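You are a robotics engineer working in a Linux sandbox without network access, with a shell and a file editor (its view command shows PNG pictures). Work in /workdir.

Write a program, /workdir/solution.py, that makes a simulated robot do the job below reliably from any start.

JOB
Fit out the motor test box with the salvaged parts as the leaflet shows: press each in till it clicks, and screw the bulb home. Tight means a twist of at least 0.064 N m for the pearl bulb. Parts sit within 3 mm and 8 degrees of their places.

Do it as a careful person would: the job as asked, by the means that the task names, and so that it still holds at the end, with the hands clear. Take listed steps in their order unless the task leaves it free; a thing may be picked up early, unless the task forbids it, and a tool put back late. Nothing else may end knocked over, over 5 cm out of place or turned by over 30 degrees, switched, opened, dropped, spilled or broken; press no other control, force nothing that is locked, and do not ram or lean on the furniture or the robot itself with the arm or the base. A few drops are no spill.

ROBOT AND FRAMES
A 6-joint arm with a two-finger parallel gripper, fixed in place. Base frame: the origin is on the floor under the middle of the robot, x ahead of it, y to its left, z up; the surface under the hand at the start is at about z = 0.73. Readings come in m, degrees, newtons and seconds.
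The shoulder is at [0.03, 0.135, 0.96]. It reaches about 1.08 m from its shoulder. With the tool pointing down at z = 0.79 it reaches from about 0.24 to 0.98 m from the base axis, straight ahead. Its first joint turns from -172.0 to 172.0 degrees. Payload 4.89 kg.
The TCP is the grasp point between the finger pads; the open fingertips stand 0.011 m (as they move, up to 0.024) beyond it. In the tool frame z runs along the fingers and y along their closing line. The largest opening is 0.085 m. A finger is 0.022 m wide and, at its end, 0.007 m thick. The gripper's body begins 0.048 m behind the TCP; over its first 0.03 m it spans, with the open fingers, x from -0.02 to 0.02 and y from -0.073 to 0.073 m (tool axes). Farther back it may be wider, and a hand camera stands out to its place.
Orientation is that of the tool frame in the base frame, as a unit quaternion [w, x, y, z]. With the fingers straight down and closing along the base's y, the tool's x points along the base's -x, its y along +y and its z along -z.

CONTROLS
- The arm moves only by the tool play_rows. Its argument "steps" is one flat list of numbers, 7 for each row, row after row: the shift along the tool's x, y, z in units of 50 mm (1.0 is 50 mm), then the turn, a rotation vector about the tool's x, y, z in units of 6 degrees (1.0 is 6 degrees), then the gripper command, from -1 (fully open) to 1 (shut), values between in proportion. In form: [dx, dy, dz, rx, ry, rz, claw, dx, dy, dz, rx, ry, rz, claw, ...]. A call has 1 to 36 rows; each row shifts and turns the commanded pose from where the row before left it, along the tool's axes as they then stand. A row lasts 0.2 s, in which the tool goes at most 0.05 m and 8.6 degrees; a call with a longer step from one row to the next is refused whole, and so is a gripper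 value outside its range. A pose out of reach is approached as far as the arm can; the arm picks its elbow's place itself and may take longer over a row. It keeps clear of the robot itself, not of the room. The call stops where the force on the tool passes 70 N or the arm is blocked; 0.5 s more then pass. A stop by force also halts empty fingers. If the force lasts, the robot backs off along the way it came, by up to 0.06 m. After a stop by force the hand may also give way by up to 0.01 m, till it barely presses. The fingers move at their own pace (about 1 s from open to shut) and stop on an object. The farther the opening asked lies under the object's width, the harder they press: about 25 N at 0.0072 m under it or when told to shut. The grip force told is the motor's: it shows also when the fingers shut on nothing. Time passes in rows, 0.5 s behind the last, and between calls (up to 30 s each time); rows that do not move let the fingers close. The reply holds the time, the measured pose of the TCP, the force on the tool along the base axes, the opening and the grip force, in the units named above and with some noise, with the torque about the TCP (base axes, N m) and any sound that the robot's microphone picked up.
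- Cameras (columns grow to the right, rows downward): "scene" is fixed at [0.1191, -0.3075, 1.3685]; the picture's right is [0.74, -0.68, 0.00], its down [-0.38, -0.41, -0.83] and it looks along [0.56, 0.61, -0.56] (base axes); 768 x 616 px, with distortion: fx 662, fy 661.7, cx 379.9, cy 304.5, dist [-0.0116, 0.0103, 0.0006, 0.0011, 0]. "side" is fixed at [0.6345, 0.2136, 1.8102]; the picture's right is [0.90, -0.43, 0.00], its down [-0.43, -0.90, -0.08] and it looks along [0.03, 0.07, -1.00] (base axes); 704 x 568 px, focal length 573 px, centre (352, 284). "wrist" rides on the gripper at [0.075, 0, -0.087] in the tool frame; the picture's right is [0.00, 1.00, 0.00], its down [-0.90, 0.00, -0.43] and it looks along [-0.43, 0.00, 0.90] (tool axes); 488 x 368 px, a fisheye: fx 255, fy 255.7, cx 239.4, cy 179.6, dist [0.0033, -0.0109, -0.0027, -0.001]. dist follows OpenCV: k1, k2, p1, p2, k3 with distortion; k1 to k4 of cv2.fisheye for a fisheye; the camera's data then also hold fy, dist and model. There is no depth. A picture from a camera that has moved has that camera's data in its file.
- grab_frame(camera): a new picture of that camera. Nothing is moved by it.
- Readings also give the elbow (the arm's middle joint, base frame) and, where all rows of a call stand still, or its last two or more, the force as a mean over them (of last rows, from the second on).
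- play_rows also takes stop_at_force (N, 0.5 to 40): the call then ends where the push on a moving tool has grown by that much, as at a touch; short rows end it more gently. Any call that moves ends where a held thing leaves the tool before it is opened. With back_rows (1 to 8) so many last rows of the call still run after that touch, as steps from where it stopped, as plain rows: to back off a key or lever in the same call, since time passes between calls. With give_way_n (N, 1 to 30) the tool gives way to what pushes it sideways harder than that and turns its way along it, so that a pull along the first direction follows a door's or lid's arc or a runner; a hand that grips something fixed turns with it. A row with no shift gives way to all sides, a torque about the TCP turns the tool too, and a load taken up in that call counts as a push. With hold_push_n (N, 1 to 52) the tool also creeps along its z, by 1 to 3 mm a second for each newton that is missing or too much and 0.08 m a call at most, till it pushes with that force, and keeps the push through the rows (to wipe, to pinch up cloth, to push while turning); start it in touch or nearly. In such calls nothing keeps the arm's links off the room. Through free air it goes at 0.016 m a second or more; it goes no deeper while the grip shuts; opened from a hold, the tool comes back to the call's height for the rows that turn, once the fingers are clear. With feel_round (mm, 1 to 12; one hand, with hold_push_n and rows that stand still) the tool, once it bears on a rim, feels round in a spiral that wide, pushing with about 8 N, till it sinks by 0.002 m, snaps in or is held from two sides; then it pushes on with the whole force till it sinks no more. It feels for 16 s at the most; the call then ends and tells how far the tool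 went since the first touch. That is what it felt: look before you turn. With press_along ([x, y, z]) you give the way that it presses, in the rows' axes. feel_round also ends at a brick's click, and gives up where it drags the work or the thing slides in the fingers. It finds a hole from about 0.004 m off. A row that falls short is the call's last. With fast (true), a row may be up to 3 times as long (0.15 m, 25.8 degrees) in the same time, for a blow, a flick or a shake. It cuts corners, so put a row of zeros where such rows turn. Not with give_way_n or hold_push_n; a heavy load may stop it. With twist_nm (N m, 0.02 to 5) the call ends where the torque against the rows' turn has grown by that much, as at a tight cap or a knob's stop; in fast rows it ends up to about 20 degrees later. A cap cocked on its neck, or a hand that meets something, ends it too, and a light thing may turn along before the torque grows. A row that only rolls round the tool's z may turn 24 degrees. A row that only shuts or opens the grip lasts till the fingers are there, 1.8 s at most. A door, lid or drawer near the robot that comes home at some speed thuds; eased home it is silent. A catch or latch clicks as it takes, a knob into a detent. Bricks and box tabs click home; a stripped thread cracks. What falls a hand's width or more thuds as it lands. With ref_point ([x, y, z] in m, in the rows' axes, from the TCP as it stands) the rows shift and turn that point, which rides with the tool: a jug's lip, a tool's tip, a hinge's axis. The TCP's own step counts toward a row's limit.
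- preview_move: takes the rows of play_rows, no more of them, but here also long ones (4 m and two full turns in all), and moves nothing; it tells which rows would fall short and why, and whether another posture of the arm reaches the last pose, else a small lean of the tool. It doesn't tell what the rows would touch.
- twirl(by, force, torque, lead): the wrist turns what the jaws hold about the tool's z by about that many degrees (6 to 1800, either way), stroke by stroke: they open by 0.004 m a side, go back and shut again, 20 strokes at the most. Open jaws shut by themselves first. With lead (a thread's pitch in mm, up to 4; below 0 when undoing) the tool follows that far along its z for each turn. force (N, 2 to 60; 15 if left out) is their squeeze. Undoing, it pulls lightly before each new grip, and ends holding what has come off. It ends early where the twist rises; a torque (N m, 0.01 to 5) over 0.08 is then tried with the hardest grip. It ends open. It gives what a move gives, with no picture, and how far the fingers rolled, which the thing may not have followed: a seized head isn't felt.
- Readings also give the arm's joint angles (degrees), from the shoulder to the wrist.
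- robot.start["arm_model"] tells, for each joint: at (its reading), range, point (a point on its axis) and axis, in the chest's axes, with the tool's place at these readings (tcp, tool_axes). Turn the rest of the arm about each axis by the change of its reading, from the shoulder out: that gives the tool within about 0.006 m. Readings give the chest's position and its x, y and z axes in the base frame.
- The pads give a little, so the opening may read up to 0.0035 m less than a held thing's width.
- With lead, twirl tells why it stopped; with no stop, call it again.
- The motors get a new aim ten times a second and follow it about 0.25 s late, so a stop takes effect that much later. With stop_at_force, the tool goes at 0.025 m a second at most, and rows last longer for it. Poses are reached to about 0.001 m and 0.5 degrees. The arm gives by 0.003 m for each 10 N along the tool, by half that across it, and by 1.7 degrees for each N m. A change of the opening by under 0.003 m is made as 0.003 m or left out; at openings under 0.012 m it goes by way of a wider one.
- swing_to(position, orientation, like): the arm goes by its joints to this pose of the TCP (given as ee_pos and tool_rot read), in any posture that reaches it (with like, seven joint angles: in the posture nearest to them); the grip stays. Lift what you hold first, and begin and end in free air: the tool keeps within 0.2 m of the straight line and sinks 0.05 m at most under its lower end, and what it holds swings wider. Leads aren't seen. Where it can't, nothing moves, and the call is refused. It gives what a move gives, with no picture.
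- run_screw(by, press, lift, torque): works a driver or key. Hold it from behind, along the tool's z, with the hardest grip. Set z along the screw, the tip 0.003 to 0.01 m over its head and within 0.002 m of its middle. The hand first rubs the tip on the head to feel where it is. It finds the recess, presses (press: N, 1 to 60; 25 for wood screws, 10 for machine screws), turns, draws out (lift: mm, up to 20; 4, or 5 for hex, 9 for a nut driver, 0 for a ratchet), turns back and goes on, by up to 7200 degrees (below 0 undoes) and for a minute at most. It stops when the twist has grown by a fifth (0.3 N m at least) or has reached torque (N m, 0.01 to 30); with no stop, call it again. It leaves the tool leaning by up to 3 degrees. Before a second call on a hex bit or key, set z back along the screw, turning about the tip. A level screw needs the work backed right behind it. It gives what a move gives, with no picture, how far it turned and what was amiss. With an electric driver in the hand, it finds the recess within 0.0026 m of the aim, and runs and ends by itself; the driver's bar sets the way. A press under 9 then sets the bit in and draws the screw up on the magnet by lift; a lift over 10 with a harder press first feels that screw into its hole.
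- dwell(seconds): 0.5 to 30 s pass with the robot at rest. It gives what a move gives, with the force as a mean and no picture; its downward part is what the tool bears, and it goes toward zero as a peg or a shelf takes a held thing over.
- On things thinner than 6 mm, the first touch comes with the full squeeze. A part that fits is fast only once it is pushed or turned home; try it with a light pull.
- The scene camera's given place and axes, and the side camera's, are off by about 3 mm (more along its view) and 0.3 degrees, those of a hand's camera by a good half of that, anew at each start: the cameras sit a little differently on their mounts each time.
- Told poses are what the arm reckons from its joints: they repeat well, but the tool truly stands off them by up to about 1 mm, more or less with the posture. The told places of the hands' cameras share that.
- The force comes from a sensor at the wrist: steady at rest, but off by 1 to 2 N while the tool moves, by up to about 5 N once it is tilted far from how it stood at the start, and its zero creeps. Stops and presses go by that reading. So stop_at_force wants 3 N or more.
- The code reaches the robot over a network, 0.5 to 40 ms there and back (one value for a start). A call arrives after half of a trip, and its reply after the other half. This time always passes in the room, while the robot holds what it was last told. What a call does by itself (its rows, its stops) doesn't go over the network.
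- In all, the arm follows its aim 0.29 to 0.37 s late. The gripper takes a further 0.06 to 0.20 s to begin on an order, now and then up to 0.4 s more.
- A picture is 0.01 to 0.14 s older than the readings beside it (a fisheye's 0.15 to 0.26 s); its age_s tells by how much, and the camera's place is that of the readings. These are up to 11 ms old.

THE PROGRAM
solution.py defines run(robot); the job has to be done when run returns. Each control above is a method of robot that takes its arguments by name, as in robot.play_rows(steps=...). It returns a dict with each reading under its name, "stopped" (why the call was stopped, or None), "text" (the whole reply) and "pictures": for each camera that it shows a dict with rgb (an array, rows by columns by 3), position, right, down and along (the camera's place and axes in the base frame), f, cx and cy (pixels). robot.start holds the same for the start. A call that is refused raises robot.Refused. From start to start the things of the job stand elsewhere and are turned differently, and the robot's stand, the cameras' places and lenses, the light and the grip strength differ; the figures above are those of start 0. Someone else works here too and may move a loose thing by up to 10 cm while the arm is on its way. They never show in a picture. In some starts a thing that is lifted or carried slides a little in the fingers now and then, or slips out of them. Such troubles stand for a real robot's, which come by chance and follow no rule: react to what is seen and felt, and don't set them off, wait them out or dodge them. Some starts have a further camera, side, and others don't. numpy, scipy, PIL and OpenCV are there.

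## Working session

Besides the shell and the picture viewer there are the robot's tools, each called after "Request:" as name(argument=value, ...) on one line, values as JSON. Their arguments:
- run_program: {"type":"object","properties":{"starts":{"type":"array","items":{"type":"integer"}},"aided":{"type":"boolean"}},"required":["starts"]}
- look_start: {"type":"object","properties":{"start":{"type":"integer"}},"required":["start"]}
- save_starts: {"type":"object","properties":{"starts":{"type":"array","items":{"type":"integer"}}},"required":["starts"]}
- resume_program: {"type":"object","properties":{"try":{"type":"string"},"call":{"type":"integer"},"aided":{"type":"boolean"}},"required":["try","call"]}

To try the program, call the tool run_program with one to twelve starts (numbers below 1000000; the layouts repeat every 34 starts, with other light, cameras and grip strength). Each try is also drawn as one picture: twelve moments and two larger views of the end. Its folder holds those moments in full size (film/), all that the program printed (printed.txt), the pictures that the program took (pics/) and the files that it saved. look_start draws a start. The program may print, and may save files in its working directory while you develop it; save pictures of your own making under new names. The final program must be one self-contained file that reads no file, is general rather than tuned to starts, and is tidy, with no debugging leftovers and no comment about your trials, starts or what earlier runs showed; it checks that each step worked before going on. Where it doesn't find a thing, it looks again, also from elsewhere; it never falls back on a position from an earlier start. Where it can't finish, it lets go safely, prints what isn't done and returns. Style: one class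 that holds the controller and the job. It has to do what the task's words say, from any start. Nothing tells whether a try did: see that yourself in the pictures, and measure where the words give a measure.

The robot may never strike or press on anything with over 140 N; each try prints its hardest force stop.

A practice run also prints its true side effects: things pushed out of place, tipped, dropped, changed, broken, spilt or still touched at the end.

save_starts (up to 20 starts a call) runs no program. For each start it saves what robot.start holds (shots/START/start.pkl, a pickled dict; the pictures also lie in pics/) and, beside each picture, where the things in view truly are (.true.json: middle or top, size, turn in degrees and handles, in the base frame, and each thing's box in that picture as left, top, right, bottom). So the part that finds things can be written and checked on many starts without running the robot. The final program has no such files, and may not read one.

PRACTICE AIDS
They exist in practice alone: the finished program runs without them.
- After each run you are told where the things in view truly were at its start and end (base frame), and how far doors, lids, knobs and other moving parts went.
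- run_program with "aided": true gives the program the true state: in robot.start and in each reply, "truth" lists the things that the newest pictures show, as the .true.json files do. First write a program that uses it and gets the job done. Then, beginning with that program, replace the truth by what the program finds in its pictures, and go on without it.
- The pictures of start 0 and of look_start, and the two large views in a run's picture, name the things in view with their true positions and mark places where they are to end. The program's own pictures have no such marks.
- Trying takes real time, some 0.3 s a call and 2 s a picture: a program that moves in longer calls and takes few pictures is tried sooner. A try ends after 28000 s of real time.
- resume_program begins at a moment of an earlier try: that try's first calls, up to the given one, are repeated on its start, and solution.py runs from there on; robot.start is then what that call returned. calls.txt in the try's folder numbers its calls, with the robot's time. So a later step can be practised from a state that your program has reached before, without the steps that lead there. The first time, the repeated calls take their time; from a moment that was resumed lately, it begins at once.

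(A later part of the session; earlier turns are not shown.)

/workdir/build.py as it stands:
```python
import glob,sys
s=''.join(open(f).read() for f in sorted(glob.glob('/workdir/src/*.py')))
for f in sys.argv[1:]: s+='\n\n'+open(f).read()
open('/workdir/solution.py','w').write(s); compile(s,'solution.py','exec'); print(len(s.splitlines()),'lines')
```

```bash
cd /workdir && python3 build.py; awk 'length>120' solution.py; cut -c1-150 runs/048_start144/log.txt; cat src/30_camera.py
```

```text
1937 lines
[261 530 p1]   in hand q0.49 shift 1.0 ERR [ 0.6 -0.   0.1] tilt 0/1 yaw 11 
[264 536 p1]       play_rows {'hold_push_n': 8}  ('mean force', [0.71, 0.42, 6.85]) ('opening', 0.0257)
[267 541 p1]       play_rows {'hold_push_n': 8}  ('mean force', [0.94, -0.27, 6.32]) ('opening', 0.0257)
[270 546 p1]       play_rows {'hold_push_n': 8}  ('mean force', [0.99, 0.01, 4.76]) ('opening', 0.0257)
[271 549 p1]       play_rows {'hold_push_n': 28}  ('heard', 'snap') ('mean force', [-3.01, -0.94, 23.01]) ('opening', 0.0257)
[274 553 p2]   lies_there True q0.42 shift 0.6 ERR [ 1.2  0.9 -0.3] tilt 0/0 yaw -1
# ---------------------------------------------------------------- cameras

Lens = namedtuple("Lens", "focal centre dist fisheye size")


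def lens_of(picture):
    return Lens((picture["f"], picture.get("fy", picture["f"])), (picture["cx"], picture["cy"]),
                tuple(picture.get("dist", (0,) * 5)), picture.get("model") == "fisheye",
                picture["rgb"].shape[1::-1])


def fixed_view(picture):
    """A picture of a camera that stands in the room."""
    pose = frame(picture["position"])
    pose[:3, :3] = np.column_stack([picture["right"], picture["down"], picture["along"]])
    return SimpleNamespace(rgb=picture["rgb"], lens=lens_of(picture), pose=pose,
                           clear=np.ones(picture["rgb"].shape[:2], np.float32))


def fisheye_radius(lens, angle):
    return angle * np.polyval([*lens.dist[3::-1], 1], angle * angle)


def project(lens, pose, points):
    """Pixels at which a camera sees points."""
    x, y, z = np.moveaxis((points - pose[:3, 3]) @ pose[:3, :3], -1, 0)
    if lens.fisheye:
        radius = np.hypot(x, y) + 1e-12
        scale = fisheye_radius(lens, np.minimum(np.arctan2(radius, z), 1.4)) / radius
        x, y = x * scale, y * scale
    else:
        k1, k2, p1, p2, k3 = lens.dist
        x, y = np.clip([x / np.maximum(z, 1e-6), y / np.maximum(z, 1e-6)], -1.2, 1.2)
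        square = x * x + y * y
        scale = np.polyval([k3, k2, k1, 1], square)
        x, y = (x * scale + 2 * p1 * x * y + p2 * (square + 2 * x * x),
                y * scale + 2 * p2 * x * y + p1 * (square + 2 * y * y))
    return np.stack([x, y], -1) * lens.focal + lens.centre


@lru_cache(maxsize=None)
def fisheye_rays(lens):
    """Unit ray of every pixel, in the camera's frame."""
    spread = (np.stack(np.meshgrid(*map(np.arange, lens.size)), -1) - lens.centre) / lens.focal
    angles = np.linspace(0, 1.4, 500)
    angle = np.interp(length(spread), fisheye_radius(lens, angles), angles)[..., None]
    return np.concatenate([unit(spread) * np.sin(angle), np.cos(angle)], -1)


def sample(image, pixels, method=cv2.INTER_LINEAR):
    """Values of an image at a two-dimensional array of pixels; zero outside it."""
    return cv2.remap(image, pixels.astype(np.float32), None, method)


def blur(image, sigma):
    return cv2.GaussianBlur(image.astype(np.float32), (0, 0), sigma)


def grow(mask, pixels):
    kernel = cv2.getStructuringElement(cv2.MORPH_ELLIPSE, (2 * pixels + 1,) * 2)
    return cv2.dilate(mask.astype(np.uint8), kernel) > 0


def peaks(curves):
    """Place, to a fraction of a step, and height of the highest value in each row."""
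    rows, best = np.arange(len(curves)), curves[:, 1:-1].argmax(1) + 1
    before, top, after = curves[rows, best - 1], curves[rows, best], curves[rows, best + 1]
    return best + np.clip((before - after) / (2 * (before + after) - 4 * top - 1e-9), -1, 1), top


# ---------------------------------------------------------------- finding the box and the leaflet

def search_box(view, guess, reach, turns, step):
    """Best match of the pattern of pale sockets on the dark case: its quality and the box's pose."""
    def plane(half_x, half_y):
        xs, ys = (np.arange(-round(half / step), round(half / step) + 1) * step for half in (half_x, half_y))
        return lattice(xs, ys, [(SOCKET_TOP - 1) * MM]).reshape(len(xs), len(ys), 3)

    pattern = blur(gaps(plane(0.095, 0.155), SOCKET_SOLIDS) < 0, 1)
    ground = plane(reach + 0.095, reach + 0.155)
    pale = np.sqrt(blur(view.rgb[..., 2], 0.8))
    best = (-1.0, guess)
    for turned in guess @ about("z", turns):
        top = sample(pale, project(view.lens, inverse(turned) @ view.pose, ground))
        match = cv2.matchTemplate(top, pattern, cv2.TM_CCOEFF_NORMED)
        match[cv2.matchTemplate(top, pattern, cv2.TM_CCOEFF) < 0.2 * pattern.size] = 0
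        if match.max() > best[0]:
            cell = np.unravel_index(match.argmax(), match.shape) - (np.array(match.shape) - 1) / 2
            best = (float(match.max()), turned @ frame((*cell * step, 0)))
    return best


def socket_edges():
    """Points on the upper edges of the sockets, the edges' directions and their outward normals."""
    rows = []
    for (_, x, y, wide), side in product(SOCKETS, about("z", [0, 90, 180, 270])):
        outward, along = side[:3, 0], side[:3, 1]
        for share in np.linspace(-0.38, 0.38, 6):
            point = (x, y, SOCKET_TOP) + outward * (wide / 2 + 0.25) + along * wide * share
            rows.append((point * MM, along, outward))
    return np.swapaxes(rows, 0, 1)


def calibrate(views, box, mount, mount_stiffness, screens):
    """Fit the box's pose and the hand camera's mount to the sockets' edges; also the misfit in pixels."""
    points, along, outward = socket_edges()

    def changed(x):
        return box @ frame(x[:3] * MM, (0, 0, x[3])), mount @ frame(x[4:7] * MM, x[7:])

    def find_edges(view, x, reach):
        new_box, new_mount = changed(x)
        camera = inverse(new_box) @ view.tool @ new_mount
        pixels, ahead, outside = (project(view.lens, camera, points + step * MM) for step in (0, along, outward))
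        normal = unit(ahead - pixels)[:, ::-1] * (1, -1)
        normal *= np.sign(((outside - pixels) * normal).sum(1))[:, None]
        steps = np.arange(-reach - 1, reach + 1.01, 0.25)
        line = pixels[:, None] + steps[:, None] * normal[:, None]
        profile = sample(blur(view.rgb.mean(2), 0.7), line, cv2.INTER_CUBIC)
        place, drop = peaks(profile[:, :-6] - profile[:, 6:])
        eye, spots = (view.tool @ new_mount)[:3, 3], carry(new_box, points + 0.003 * np.stack([outward, -outward]))
        hidden = cast(screens, eye, unit(spots - eye))[0] < length(spots - eye) + 0.03
        seen = (drop > 12) & (sample(view.clear, line).min(1) > 0.99) & ~hidden.any(0)
        return seen, (pixels + (steps[3] + place[:, None] / 4) * normal)[seen], normal[seen]

    def misfit(x, edges):
        new_box, new_mount = changed(x)
        errors = [((project(view.lens, inverse(new_box) @ view.tool @ new_mount, points[seen]) - pixels)
                   * normal).sum(1) for view, (seen, pixels, normal) in zip(views, edges)]
        return np.concatenate(errors + [mount_stiffness * x[4:] * np.repeat((0.3, 2), 3)])

    x = np.zeros(10)
    for reach in (6, 4, 2, 2):
        fit = least_squares(misfit, x, loss="soft_l1", f_scale=0.3,
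                            args=([find_edges(view, x, reach) for view in views],))
        x = fit.x
    enough = len(fit.fun) > len(points) * len(views) / (3 + len(screens))
    return *changed(x), np.median(np.abs(fit.fun)) if enough else np.inf


def search_leaflet(views, guess, reach, step):
    """Pose near the guess at which the sheet's border is palest against its surroundings."""
    half, height = LEAFLET_WIDTH * MM / 2, LEAFLET_HEIGHT * MM
    border = np.array([(0, y, z, 0, 0, way) for y in np.linspace(-half, half, 16)[1:-1]
                       for z, way in ((0, -1), (height, 1))]
                      + [(0, way * half, z, 0, way, 0) for z in np.linspace(0, height, 14)[1:-1] for way in (-1, 1)])
    band = border[:, 3:] * max(step, 0.002)
    points = carry(about("y", LEAFLET_LEAN), np.vstack([border[:, :3] - band, border[:, :3] + band]))
    x, y, turn = lattice(*[np.arange(-count, count + 1) * step for count in reach]).T
    poses = guess @ frame(np.column_stack([x, y, 0 * x])) @ about("z", np.degrees(turn / half))
    total = np.zeros(len(poses))
    for view in views:
        pixels = project(view.lens, view.pose, carry(poses, points))
        inside, outside = np.split(sample(np.log(blur(view.rgb[..., 2], 0.8) + 10), pixels), 2, 1)
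        seen = np.minimum(*np.split(sample(view.clear, pixels), 2, 1)) > 0.99
        total += (np.clip(inside - outside, -0.6, 0.6) * seen).sum(1)
    return poses[total.argmax()]
```

```bash
cd /workdir && sed -n '1,/^def locate/p' src/40_parts.py; sed -n '/^def glance_in_hand/,$p' src/40_parts.py
```

```text
# ---------------------------------------------------------------- colours

# Mean and spread of the tones log(red / green), log(green / blue) and log(green).
COLOURS = {
    "wood": ((0.37, 0.51, 4.80), (0.05, 0.05, 0.40)),
    "table": ((0.33, 0.33, 4.55), (0.04, 0.05, 0.30)),
    "case": ((0.32, 0.27, 4.20), (0.035, 0.04, 0.32)),
    "paper": ((0.16, 0.19, 5.00), (0.07, 0.06, 0.40)),
    "pale": ((0.16, 0.19, 5.00), (0.07, 0.06, 0.40)),
    "dark": ((0.28, 0.25, 3.80), (0.09, 0.10, 0.32)),
    "red": ((1.20, 0.43, 3.80), (0.16, 0.16, 0.45)),
    "green": ((-0.42, 0.70, 4.40), (0.18, 0.15, 0.45)),
    "blue": ((-0.10, -0.27, 4.20), (0.11, 0.10, 0.45)),
    "yellow": ((0.38, 1.40, 4.80), (0.08, 0.20, 0.40)),
    "brass": ((0.42, 0.85, 4.40), (0.10, 0.15, 0.55)),
}
WOOD, TABLE, CASE, PAPER, PALE, DARK = range(6)


def tones_of(rgb):
    return np.log(np.maximum(rgb, 0) + np.float32(8)) @ np.float32([[1, 0, 0], [-1, 1, 1], [0, -1, 0]])


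def colours_met(solids, origin, rays):
    """Depth and number of the colour of what each ray meets."""
    depth, index = cast(solids, origin, rays)
    return depth, np.array([list(COLOURS).index(solid.colour) for solid in solids] + [TABLE])[index]


def white_balance(view, solids):
    """How the tones of board and table differ in this picture from their usual ones."""
    depth, met = colours_met(solids, view.pose[:3, 3], fisheye_rays(view.lens)[::6, ::6] @ view.pose[:3, :3].T)
    plain = (met < CASE) & (depth < 0.5) & (view.clear[::6, ::6] > 0)
    if plain.sum() < 100:
        return np.zeros(3, np.float32)
    usual = np.float32([COLOURS["wood"][0], COLOURS["table"][0]])[met[plain]]
    return np.median(tones_of(view.rgb[::6, ::6][plain]) - usual, 0)


def evidence_of(tones, expected, colours, bridge):
    """For each colour: how much better, from -1 to 1, it explains each pixel than what is expected there.

    Print and stripes up to the given number of pixels wide are bridged.
    """
    unlike = np.stack([length((tones - np.float32(mean)) / np.float32(spread)) for mean, spread in COLOURS.values()])
    usual = np.take_along_axis(unlike, expected[None], 0)[0]
    unlike[TABLE] += 3 * (expected == WOOD)
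    unlike[[CASE, PAPER]] += 3
    maps = {}
    for colour in colours:
        own = list(COLOURS).index(colour)
        other = np.minimum(usual, np.delete(unlike, own, 0).min(0) + 0.7)
        lead = (other - unlike[own]) / 1.5
        if own == DARK:  # The box's top is as dark as a black part, but browner.
            grey = np.minimum((0.665 - tones[..., 0] - 0.1 * tones[..., 2]) / 0.04, (4.9 - tones[..., 2]) / 0.2)
            lead = np.select([expected == CASE, expected == PALE], [grey, np.maximum(grey, lead)], lead)
        kernel = cv2.getStructuringElement(cv2.MORPH_ELLIPSE, (1 if colour == "brass" else bridge,) * 2)
        maps[colour] = cv2.morphologyEx(np.clip(lead, -1, 1), cv2.MORPH_CLOSE, kernel)
    return maps


# ---------------------------------------------------------------- finding the parts

SURE_FIT, GOOD_FIT, HELD_FIT, POOR_FIT = 0.48, 0.38, 0.27, 0.18
SURE_LEAD = 5
VOTE_STEP, BLOB_SIZE = 0.007, 0.028
PATCH_STEP, PATCH_SIZE = 0.0005, 220
CUBE_TURNS = frame(turn=Rotation.create_group("O").as_rotvec(degrees=True))


def colour_votes(views, board, solids):
    """Points that fill the space over the table, and for each colour how well the views agree on it there."""
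    axes = [np.arange(*span, VOTE_STEP) for span in ((-0.44, 0.37), (-0.56, 0.58), (0.006, 0.11))]
    points = carry(board, lattice(*axes)).reshape(len(axes[0]), -1, 3)
    colours = {kind.colour for kind in KINDS.values()}
    votes, count = dict.fromkeys(colours, 0), 1.5
    for view in views:
        eye = view.pose[:3, 3]
        depth, met = colours_met(solids, eye, fisheye_rays(view.lens)[::2, ::2] @ view.pose[:3, :3].T)
        maps = evidence_of(tones_of(blur(view.rgb, 1)[::2, ::2]) - view.balance, met, colours, 5)
        pixels, far = project(view.lens, view.pose, points) / 2, length(points - eye)
        weight = ((sample(np.minimum(depth, 0.6) * view.clear[::2, ::2], pixels, cv2.INTER_NEAREST) > far)
                  * np.minimum(0.25 / far, 1) ** 2)
        count = count + weight
        for colour in colours:
            alike = grow((met == list(COLOURS).index(colour)) | (met == PAPER) & (colour in ("pale", "dark")), 2)
            votes[colour] = votes[colour] + weight * sample(np.minimum(maps[colour], ~alike), pixels)
    shape = [len(axis) for axis in axes]
    free = np.abs(gaps(points, solids, 0.07) - 0.034) < 0.031
    return points.reshape(*shape, 3), {colour: np.maximum(free * vote / count, 0).reshape(shape)
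                                       for colour, vote in votes.items()}


def blobs(points, votes):
    """Middles of the strongest clusters of votes."""
    votes, found = votes.copy(), []
    for _ in range(6):
        smooth = uniform_filter(votes, 3) - 2 * uniform_filter(votes, (17, 17, 3))
        if smooth.max() < 0.02:
            break
        middle = points[np.unravel_index(smooth.argmax(), smooth.shape)]
        some = votes > 0
        for _ in range(4):
            middle = np.average(points[some], 0, votes[some] * (length(points[some] - middle) < BLOB_SIZE) + 1e-12)
        found.append(middle)
        votes[some] *= length(points[some] - middle) > BLOB_SIZE * 1.1
    return found


def cut_patch(view, middle, solids, colours):
    """The picture round a point as a camera aimed straight at that point would show it."""
    eye = view.pose[:3, 3]
    along = unit(middle - eye)
    right = unit(np.cross(view.pose[:3, 1], along))
    pose = frame(eye)
    pose[:3, :3] = np.column_stack([right, np.cross(along, right), along])
    steps = (np.arange(PATCH_SIZE) - (PATCH_SIZE - 1) / 2) * PATCH_STEP
    plane = middle + steps[:, None] * right + steps[:, None, None] * pose[:3, 1]
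    pixels = project(view.lens, view.pose, plane)
    rgb = sample(view.rgb.astype(np.float32), pixels, cv2.INTER_CUBIC)
    depth, met = (array.repeat(2, 0).repeat(2, 1) for array in
                  colours_met(solids, eye, unit(plane[::2, ::2] + plane[1::2, 1::2] - 2 * eye)))
    depth = np.minimum(depth, 2) * (sample(view.clear, pixels) > 0.99)
    return SimpleNamespace(pose=pose, into=inverse(pose), far=length(middle - eye), rgb=blur(rgb, 0.7),
                           depth=cv2.erode(depth.astype(np.float32), np.ones((5, 5))), clear=depth > 0,
                           evidence={colour: values * (depth > 0) for colour, values in
                                     evidence_of(tones_of(blur(rgb, 1)) - view.balance, met, colours, 13).items()})


def patch_pixels(patch, points):
    """Pixels of points that are given in the patch's own frame."""
    return points[..., :2] / points[..., 2:] * (patch.far / PATCH_STEP) + (PATCH_SIZE - 1) / 2


@lru_cache(maxsize=None)
def rounded_points(half, form, rounding):
    around, up = np.radians(lattice(np.arange(7.5, 360, 15), np.arange(-82.5, 90, 15))).T
    ways = np.column_stack([np.cos(around) * np.cos(up), np.sin(around) * np.cos(up), np.sin(up)])
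    core = np.sign(ways) if form == "box" else np.column_stack([unit(ways[:, :2]), np.sign(ways[:, 2])])
    return core * (np.array(half) - rounding) + ways * rounding


def hull_points(solid):
    """Points whose convex hull is the solid with its rounded edges."""
    return carry(solid.pose, rounded_points(tuple(solid.half), solid.form, solid.rounding))


def all_turns(kind):
    """Orientations about twenty degrees apart; those that look the same are left out."""
    spins = about("z", [0] if kind.round else np.arange(0, 180, 22.5))
    return np.vstack([about("z", around) @ about("y", tilt) @ spins for tilt in np.arange(0, 181, 22.5)
                      for around in np.linspace(0, 360, int(17 * np.sin(np.radians(tilt))) + 1, endpoint=False)])


def rough_poses(kind, patches, middle, count):
    """The best different poses by the overlap of the body's outline with its colour."""
    turns = all_turns(kind) @ frame(-kind.middle)
    shifts = lattice(*[np.arange(-3, 4) * 0.003] * 3)
    cell = 5
    cells = lattice(*[np.arange(PATCH_SIZE // cell) * cell] * 2)[:, ::-1]
    total = 0
    for patch in patches:
        shapes = np.zeros((len(turns), PATCH_SIZE // cell, PATCH_SIZE // cell), np.uint8)
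        for solid in kind.body:
            points = hull_points(solid._replace(half=solid.half - 0.001))[::5]
            pixels = patch_pixels(patch, carry(patch.into @ frame(middle) @ turns, points))
            for shape, cloud in zip(shapes, np.int32(pixels * 16 / cell)):
                cv2.fillConvexPoly(shape, cv2.convexHull(cloud), 1, shift=4)
        evidence = np.maximum(patch.evidence[kind.colour], -1.0 * (patch.depth > patch.far - 0.01))
        moved = sample(blur(evidence, 2), cells + (shifts @ patch.pose[:3, :2] / PATCH_STEP)[:, None])
        total = total + np.float32(shapes.reshape(len(turns), -1)) @ moved.T
    scores, poses = total.max(1), frame(middle + shifts[total.argmax(1)]) @ turns
    alike, apart = (CUBE_TURNS, 20) if kind.label else (about("z", [0, 180]), 40)
    chosen = []
    while len(chosen) < count and np.isfinite(scores.max()):
        chosen.append(poses[scores.argmax()])
        scores[angle_between(poses[:, None], chosen[-1] @ alike).min(1) < apart] = -np.inf
    return chosen


def outline(patch, solids, spacing):
    """Visible points on the solids' outlines, in the patch's frame, their outward normals in the picture,
    the numbers of their solids and whether a solid of the same colour lies behind them."""
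    solids, rows = placed(patch.into, solids), []
    for number, solid in enumerate(solids):
        points = hull_points(solid)
        pixels = patch_pixels(patch, points)
        ring = cv2.convexHull(np.float32(pixels), returnPoints=False)[:, 0]
        ring = np.append(ring, ring[0])
        sides = np.diff(pixels[ring], axis=0)
        run = np.append(0, np.cumsum(length(sides)))
        places = np.arange(0.5, run[-1], spacing / PATCH_STEP)
        side = np.searchsorted(run, places) - 1
        share = ((places - run[side]) / (run[side + 1] - run[side]))[:, None]
        rows.append((points[ring[side]] * (1 - share) + points[ring[side + 1]] * share,
                     unit(sides[side])[:, ::-1] * (1, -1), np.full(len(side), number)))
    points, normals, numbers = map(np.concatenate, zip(*rows))
    shown, inner = np.ones(len(points), bool), np.zeros(len(points), bool)
    for number, solid in enumerate(solids if len(solids) > 1 else []):
        depth = np.where(numbers == number, np.inf, ray_depth(solid, np.zeros(3), unit(points)))
        shown &= depth > length(points)
        inner |= np.isfinite(depth) & np.array([other.colour == solid.colour for other in solids])[numbers]
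    return points[shown], normals[shown], numbers[shown], inner[shown]


def find_outline(patch, solids, reach):
    """Search the picture across the outline: its points and normals, how far off it was found and how surely."""
    points, normals, numbers, inner = outline(patch, solids, 0.0015)
    steps = np.arange(-round(reach / PATCH_STEP) - 2, round(reach / PATCH_STEP) + 3)
    lines = patch_pixels(patch, points)[:, None] + steps[:, None] * normals[:, None]
    seen = sample(patch.depth, lines, cv2.INTER_NEAREST) > length(points)[:, None] - 0.006
    evidence = np.zeros(seen.shape)
    for number in np.unique(numbers):
        evidence[numbers == number] = sample(patch.evidence[solids[number].colour], lines[numbers == number])
    evidence = np.maximum(evidence, -1.0 * seen) * ~inner[:, None]
    rgb = sample(patch.rgb, lines)
    change = length(rgb[:, 2:] - rgb[:, :-2]) / (rgb.mean((1, 2))[:, None] + 20) * patch.far / 0.12
    fit = (0.5 * (np.cumsum(evidence, 1) - evidence / 2)[:, 1:-1]
           + np.log1p((change * (seen[:, 2:] & seen[:, :-2]) / 0.08) ** 2) - 1.5 * (steps[1:-1] / steps[-2]) ** 2)
    place, top = peaks(fit)
    chance = np.exp(fit - fit.max(1)[:, None])
    spread = (chance * (np.arange(fit.shape[1]) - place[:, None]) ** 2).sum(1) / chance.sum(1)
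    contrast = np.minimum(change[np.arange(len(fit)), np.int32(place + 0.5)] / 0.15, 1)
    seen = seen[:, len(steps) // 2]
    sure = (top >= fit.max(1)) * seen * contrast ** 2 / (1 + spread / (2 + reach / MM))
    return points, normals, (place + steps[1]) * PATCH_STEP, sure, seen


def refine(kind, solids, pose, patches, reaches, tether=np.zeros((6, 6))):
    """Move the pose, against the tether's pull, until the solids' outlines lie on the edges in the pictures.

    Each picture may be a little off by itself. Returns the pose, these offsets and the share of the outline found.
    """
    offsets = np.zeros((len(patches), 2))
    moved = np.zeros(6 + offsets.size)
    stiffness = block_diag(tether, 25 * np.eye(offsets.size))
    damping = np.diag([0.3] * 3 + [0.02] * 3 + [0] * offsets.size)
    for reach in reaches:
        middle = middle_of(kind, pose)
        rows, errors, weights, count = [], [], [], 0
        for number, patch in enumerate(patches):
            seen_at = shifted(pose, patch.pose[:3, :2] @ offsets[number])
            points, normals, error, sure, seen = find_outline(patch, placed(seen_at, solids), reach * MM)
            way = np.column_stack([normals, -(normals * points[:, :2]).sum(1) / points[:, 2]])
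            way = way * (patch.far / points[:, 2:]) @ patch.pose[:3, :3].T
            row = np.zeros((len(way), 6 + offsets.size))
            row[:, :3], row[:, 3:6] = way, np.radians(np.cross(carry(patch.pose, points) - middle, way)) / MM
            row[:, 6 + 2 * number:8 + 2 * number] = normals
            rows.append(row)
            errors.append(error / MM)
            weights.append(sure * min(0.15 / patch.far, 1) ** 2)
            count += seen.sum() * min(0.15 / patch.far, 1) ** 2
        rows, errors, weights = map(np.concatenate, (rows, errors, weights))
        step = np.zeros(len(moved))
        for scale in (0.6, 0.35, 0.25):
            robust = weights / (1 + ((errors - rows @ step) / (scale * reach)) ** 2)
            step = np.linalg.solve(rows.T @ (rows * robust[:, None]) + stiffness + damping,
                                   rows.T @ (robust * errors) - stiffness @ moved)
        pose = frame(middle + step[:3] * MM, step[3:6]) @ shifted(pose, -middle)
        moved = moved + step
        offsets = moved[6:].reshape(-1, 2) * MM
    found = (weights * np.exp(-((errors - rows @ step) / 0.6) ** 2)).sum()
    return SimpleNamespace(pose=pose, offsets=offsets, found=found, quality=found / (count + 10))


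def detail_support(patch, kind, pose):
    """How much the picture speaks for, or against, the pins and marks that the pose would show."""
    solids = placed(pose, kind.body + kind.pins + kind.marks)
    points, normals, numbers, inner = outline(patch, solids, 0.001)
    pixels = patch_pixels(patch, points)
    open_to = sample(patch.depth, pixels[None], cv2.INTER_NEAREST)[0]
    seen = (numbers >= len(kind.body)) & (open_to > length(points) - 0.003)
    if not seen.any():
        return 0.0
    pixels, normals, numbers, inner = pixels[seen], normals[seen], numbers[seen], inner[seen]
    tangents = normals[:, ::-1] * (1, -1)
    rgb = sample(patch.rgb, pixels + np.stack([normals, -normals, tangents, -tangents]))
    across, along = length(rgb[::2] - rgb[1::2]) / (rgb.mean((0, 2)) + 20) * patch.far / 0.12
    edge = (across ** 2 - along ** 2) / (across ** 2 + along ** 2 + 0.2 ** 2)
    colour, both_sides = np.zeros(len(pixels)), pixels + np.stack([-1.5 * normals, 2.5 * normals])
    for number in np.unique(numbers):
        inside, outside = sample(patch.evidence[solids[number].colour], both_sides)
        colour += (inside - outside) * (numbers == number)
    return (edge + (0.3 * colour - 0.35) * ~inner).sum() * min(0.15 / patch.far, 1) ** 2


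@lru_cache(maxsize=None)
def label_picture(rating):
    """The print on a relay, as it reads from the robot's side of the box."""
    picture = np.zeros((48, 48), np.float32)
    for word, (left, right), (top, bottom) in (("RELAY", (4, 44), (9, 19)), (rating, (4, 25), (27, 42)),
                                               ("A", (30, 44), (27, 42))):
        sheet = cv2.putText(np.zeros((100, 300), np.uint8), word, (20, 80), cv2.FONT_HERSHEY_SIMPLEX, 2, 255, 8)
        x, y, wide, high = cv2.boundingRect(sheet)
        picture[top:bottom, left:right] = cv2.resize(sheet[y:y + high, x:x + wide], (right - left, bottom - top),
                                                     interpolation=cv2.INTER_AREA)
    return blur(picture, 1.3)


def label_support(patch, kind, pose):
    """How much the picture speaks for, or against, the label that the pose would show."""
    rating, half = kind.label
    steps = -(np.arange(48) - 23.5) * half / 20
    points = carry(patch.into @ pose, lattice(steps, steps, [kind.points[:, 2].max()])).reshape(48, 48, 3)
    facing = -unit(points[24, 24]) @ (patch.into @ pose)[:3, 2]
    pixels = patch_pixels(patch, points)
    seen = sample(patch.depth, pixels, cv2.INTER_NEAREST) > length(points) - 0.003
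    if facing < 0.25 or seen.mean() < 0.4:
        return 0.0
    shade = np.log(sample(patch.rgb, pixels)[seen].mean(1) + 8)
    match = np.cov(shade, label_picture(rating)[seen])
    match = match[0, 1] / np.sqrt((match[0, 0] + 0.05 ** 2) * match[1, 1])
    return (match - 0.3) * seen.mean() * min(facing * 0.25 / patch.far, 1)


def tilt_of(pose):
    return np.degrees(np.arccos(np.clip(pose[..., 2, 2], -1, 1)))


def difference(kind, poses, pose):
    """Angle between orientations, not counting turns that leave the part as it was."""
    if kind.screws:
        return tilt_of(inverse(pose) @ poses)
    return np.min([angle_between(poses, pose @ about("z", spin)) for spin in (0, 0 if kind.label else 180)], 0)


def unrest(kind, pose, solids):
    """How far a part in this pose would hover over, or sink into, the things round it."""
    points = carry(pose, kind.points)
    whole = [solid for solid in solids if solid.half.max() > 0.03]
    gap = gaps(points, solids)
    sunk = min(gaps(points, whole).min(), gap[kind.points[:, 2] > (0.025 if kind.screws else 0.0119)].min())
    return max(gap.min() - 0.002, 0) + max(-sunk - 0.002, 0)


def patches_round(kind, views, middle, solids, most=6):
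    """Patches of the pictures that show a place best, and from the most different sides."""
    points = middle + lattice(*[(-0.008, 0.008)] * 3)
    eyes = np.array([view.pose[:3, 3] for view in views])
    shown = [sample(view.clear, project(view.lens, view.pose, points)[None]).mean() for view in views]
    far = length(eyes - middle)
    worth = shown * share_in_sight(points, eyes, solids) * np.minimum(0.15 / far, 1) ** 2 * (far > 0.08)
    patches = []
    while len(patches) < most and worth.max() > 0.03:
        best = worth.argmax()
        patches.append(cut_patch(views[best], middle, solids, kind.colours))
        worth *= np.minimum(0.3 + length(unit(eyes - middle) - unit(eyes[best] - middle)), 1)
        worth[best] = 0
    return patches


def twins(kind, pose):
    """The poses in which the body has nearly the same outline."""
    if kind.label:
        turns = CUBE_TURNS
    elif kind.screws:
        turns = frame(turn=-turn_of(pose)) @ all_turns(kind)
    else:
        turns = about("x", [0, 180][:3 - len(kind.body)])
    return pose @ kind.body[0].pose @ turns @ inverse(kind.body[0].pose)


def merit(kind, fit, pose, patches):
    """How well a fitted pose, or a twin of it, explains the pictures."""
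    total = fit.found
    for patch, offset in zip(patches, fit.offsets):
        seen_at = shifted(pose, patch.pose[:3, :2] @ offset)
        total += detail_support(patch, kind, seen_at) + (100 * label_support(patch, kind, seen_at) if kind.label else 0)
    return total


def locate(kind, views, middle, solids, guess, tries):
def glance_in_hand(kind, view, pose, opening, solids):
    """Fit a held part in one picture; it can have slid between the pads, most easily downwards."""
    middle, closing = middle_of(kind, pose), view.tool[:3, 1]
    view = SimpleNamespace(**dict(vars(view), clear=np.ones_like(view.clear)))
    patch = cut_patch(view, middle, solids + placed(view.tool, hand_solids(round(opening / MM))[:12]), kind.colours)
    sliding = np.diag([0.15, 0.15, 0.03]) + 30 * np.outer(closing, closing)
    tether = block_diag(sliding, 3 * np.eye(3) - 2.3 * np.outer(closing, closing))
    across = unit(np.cross(closing, middle - view.pose[:3, 3]))
    way = np.linalg.solve(sliding, across)
    fits = [refine(kind, kind.bulk + kind.marks, shifted(pose, way * slide / (way @ across)), [patch],
                   (3, 2, 1.5, 1.5, 1, 1), tether) for slide in np.arange(-2, 3) * 0.0035]
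    for fit in fits:
        fit.shift = apart_by(kind, fit.pose, pose)
    return max(fits, key=lambda fit: fit.found - fit.shift / MM)
```

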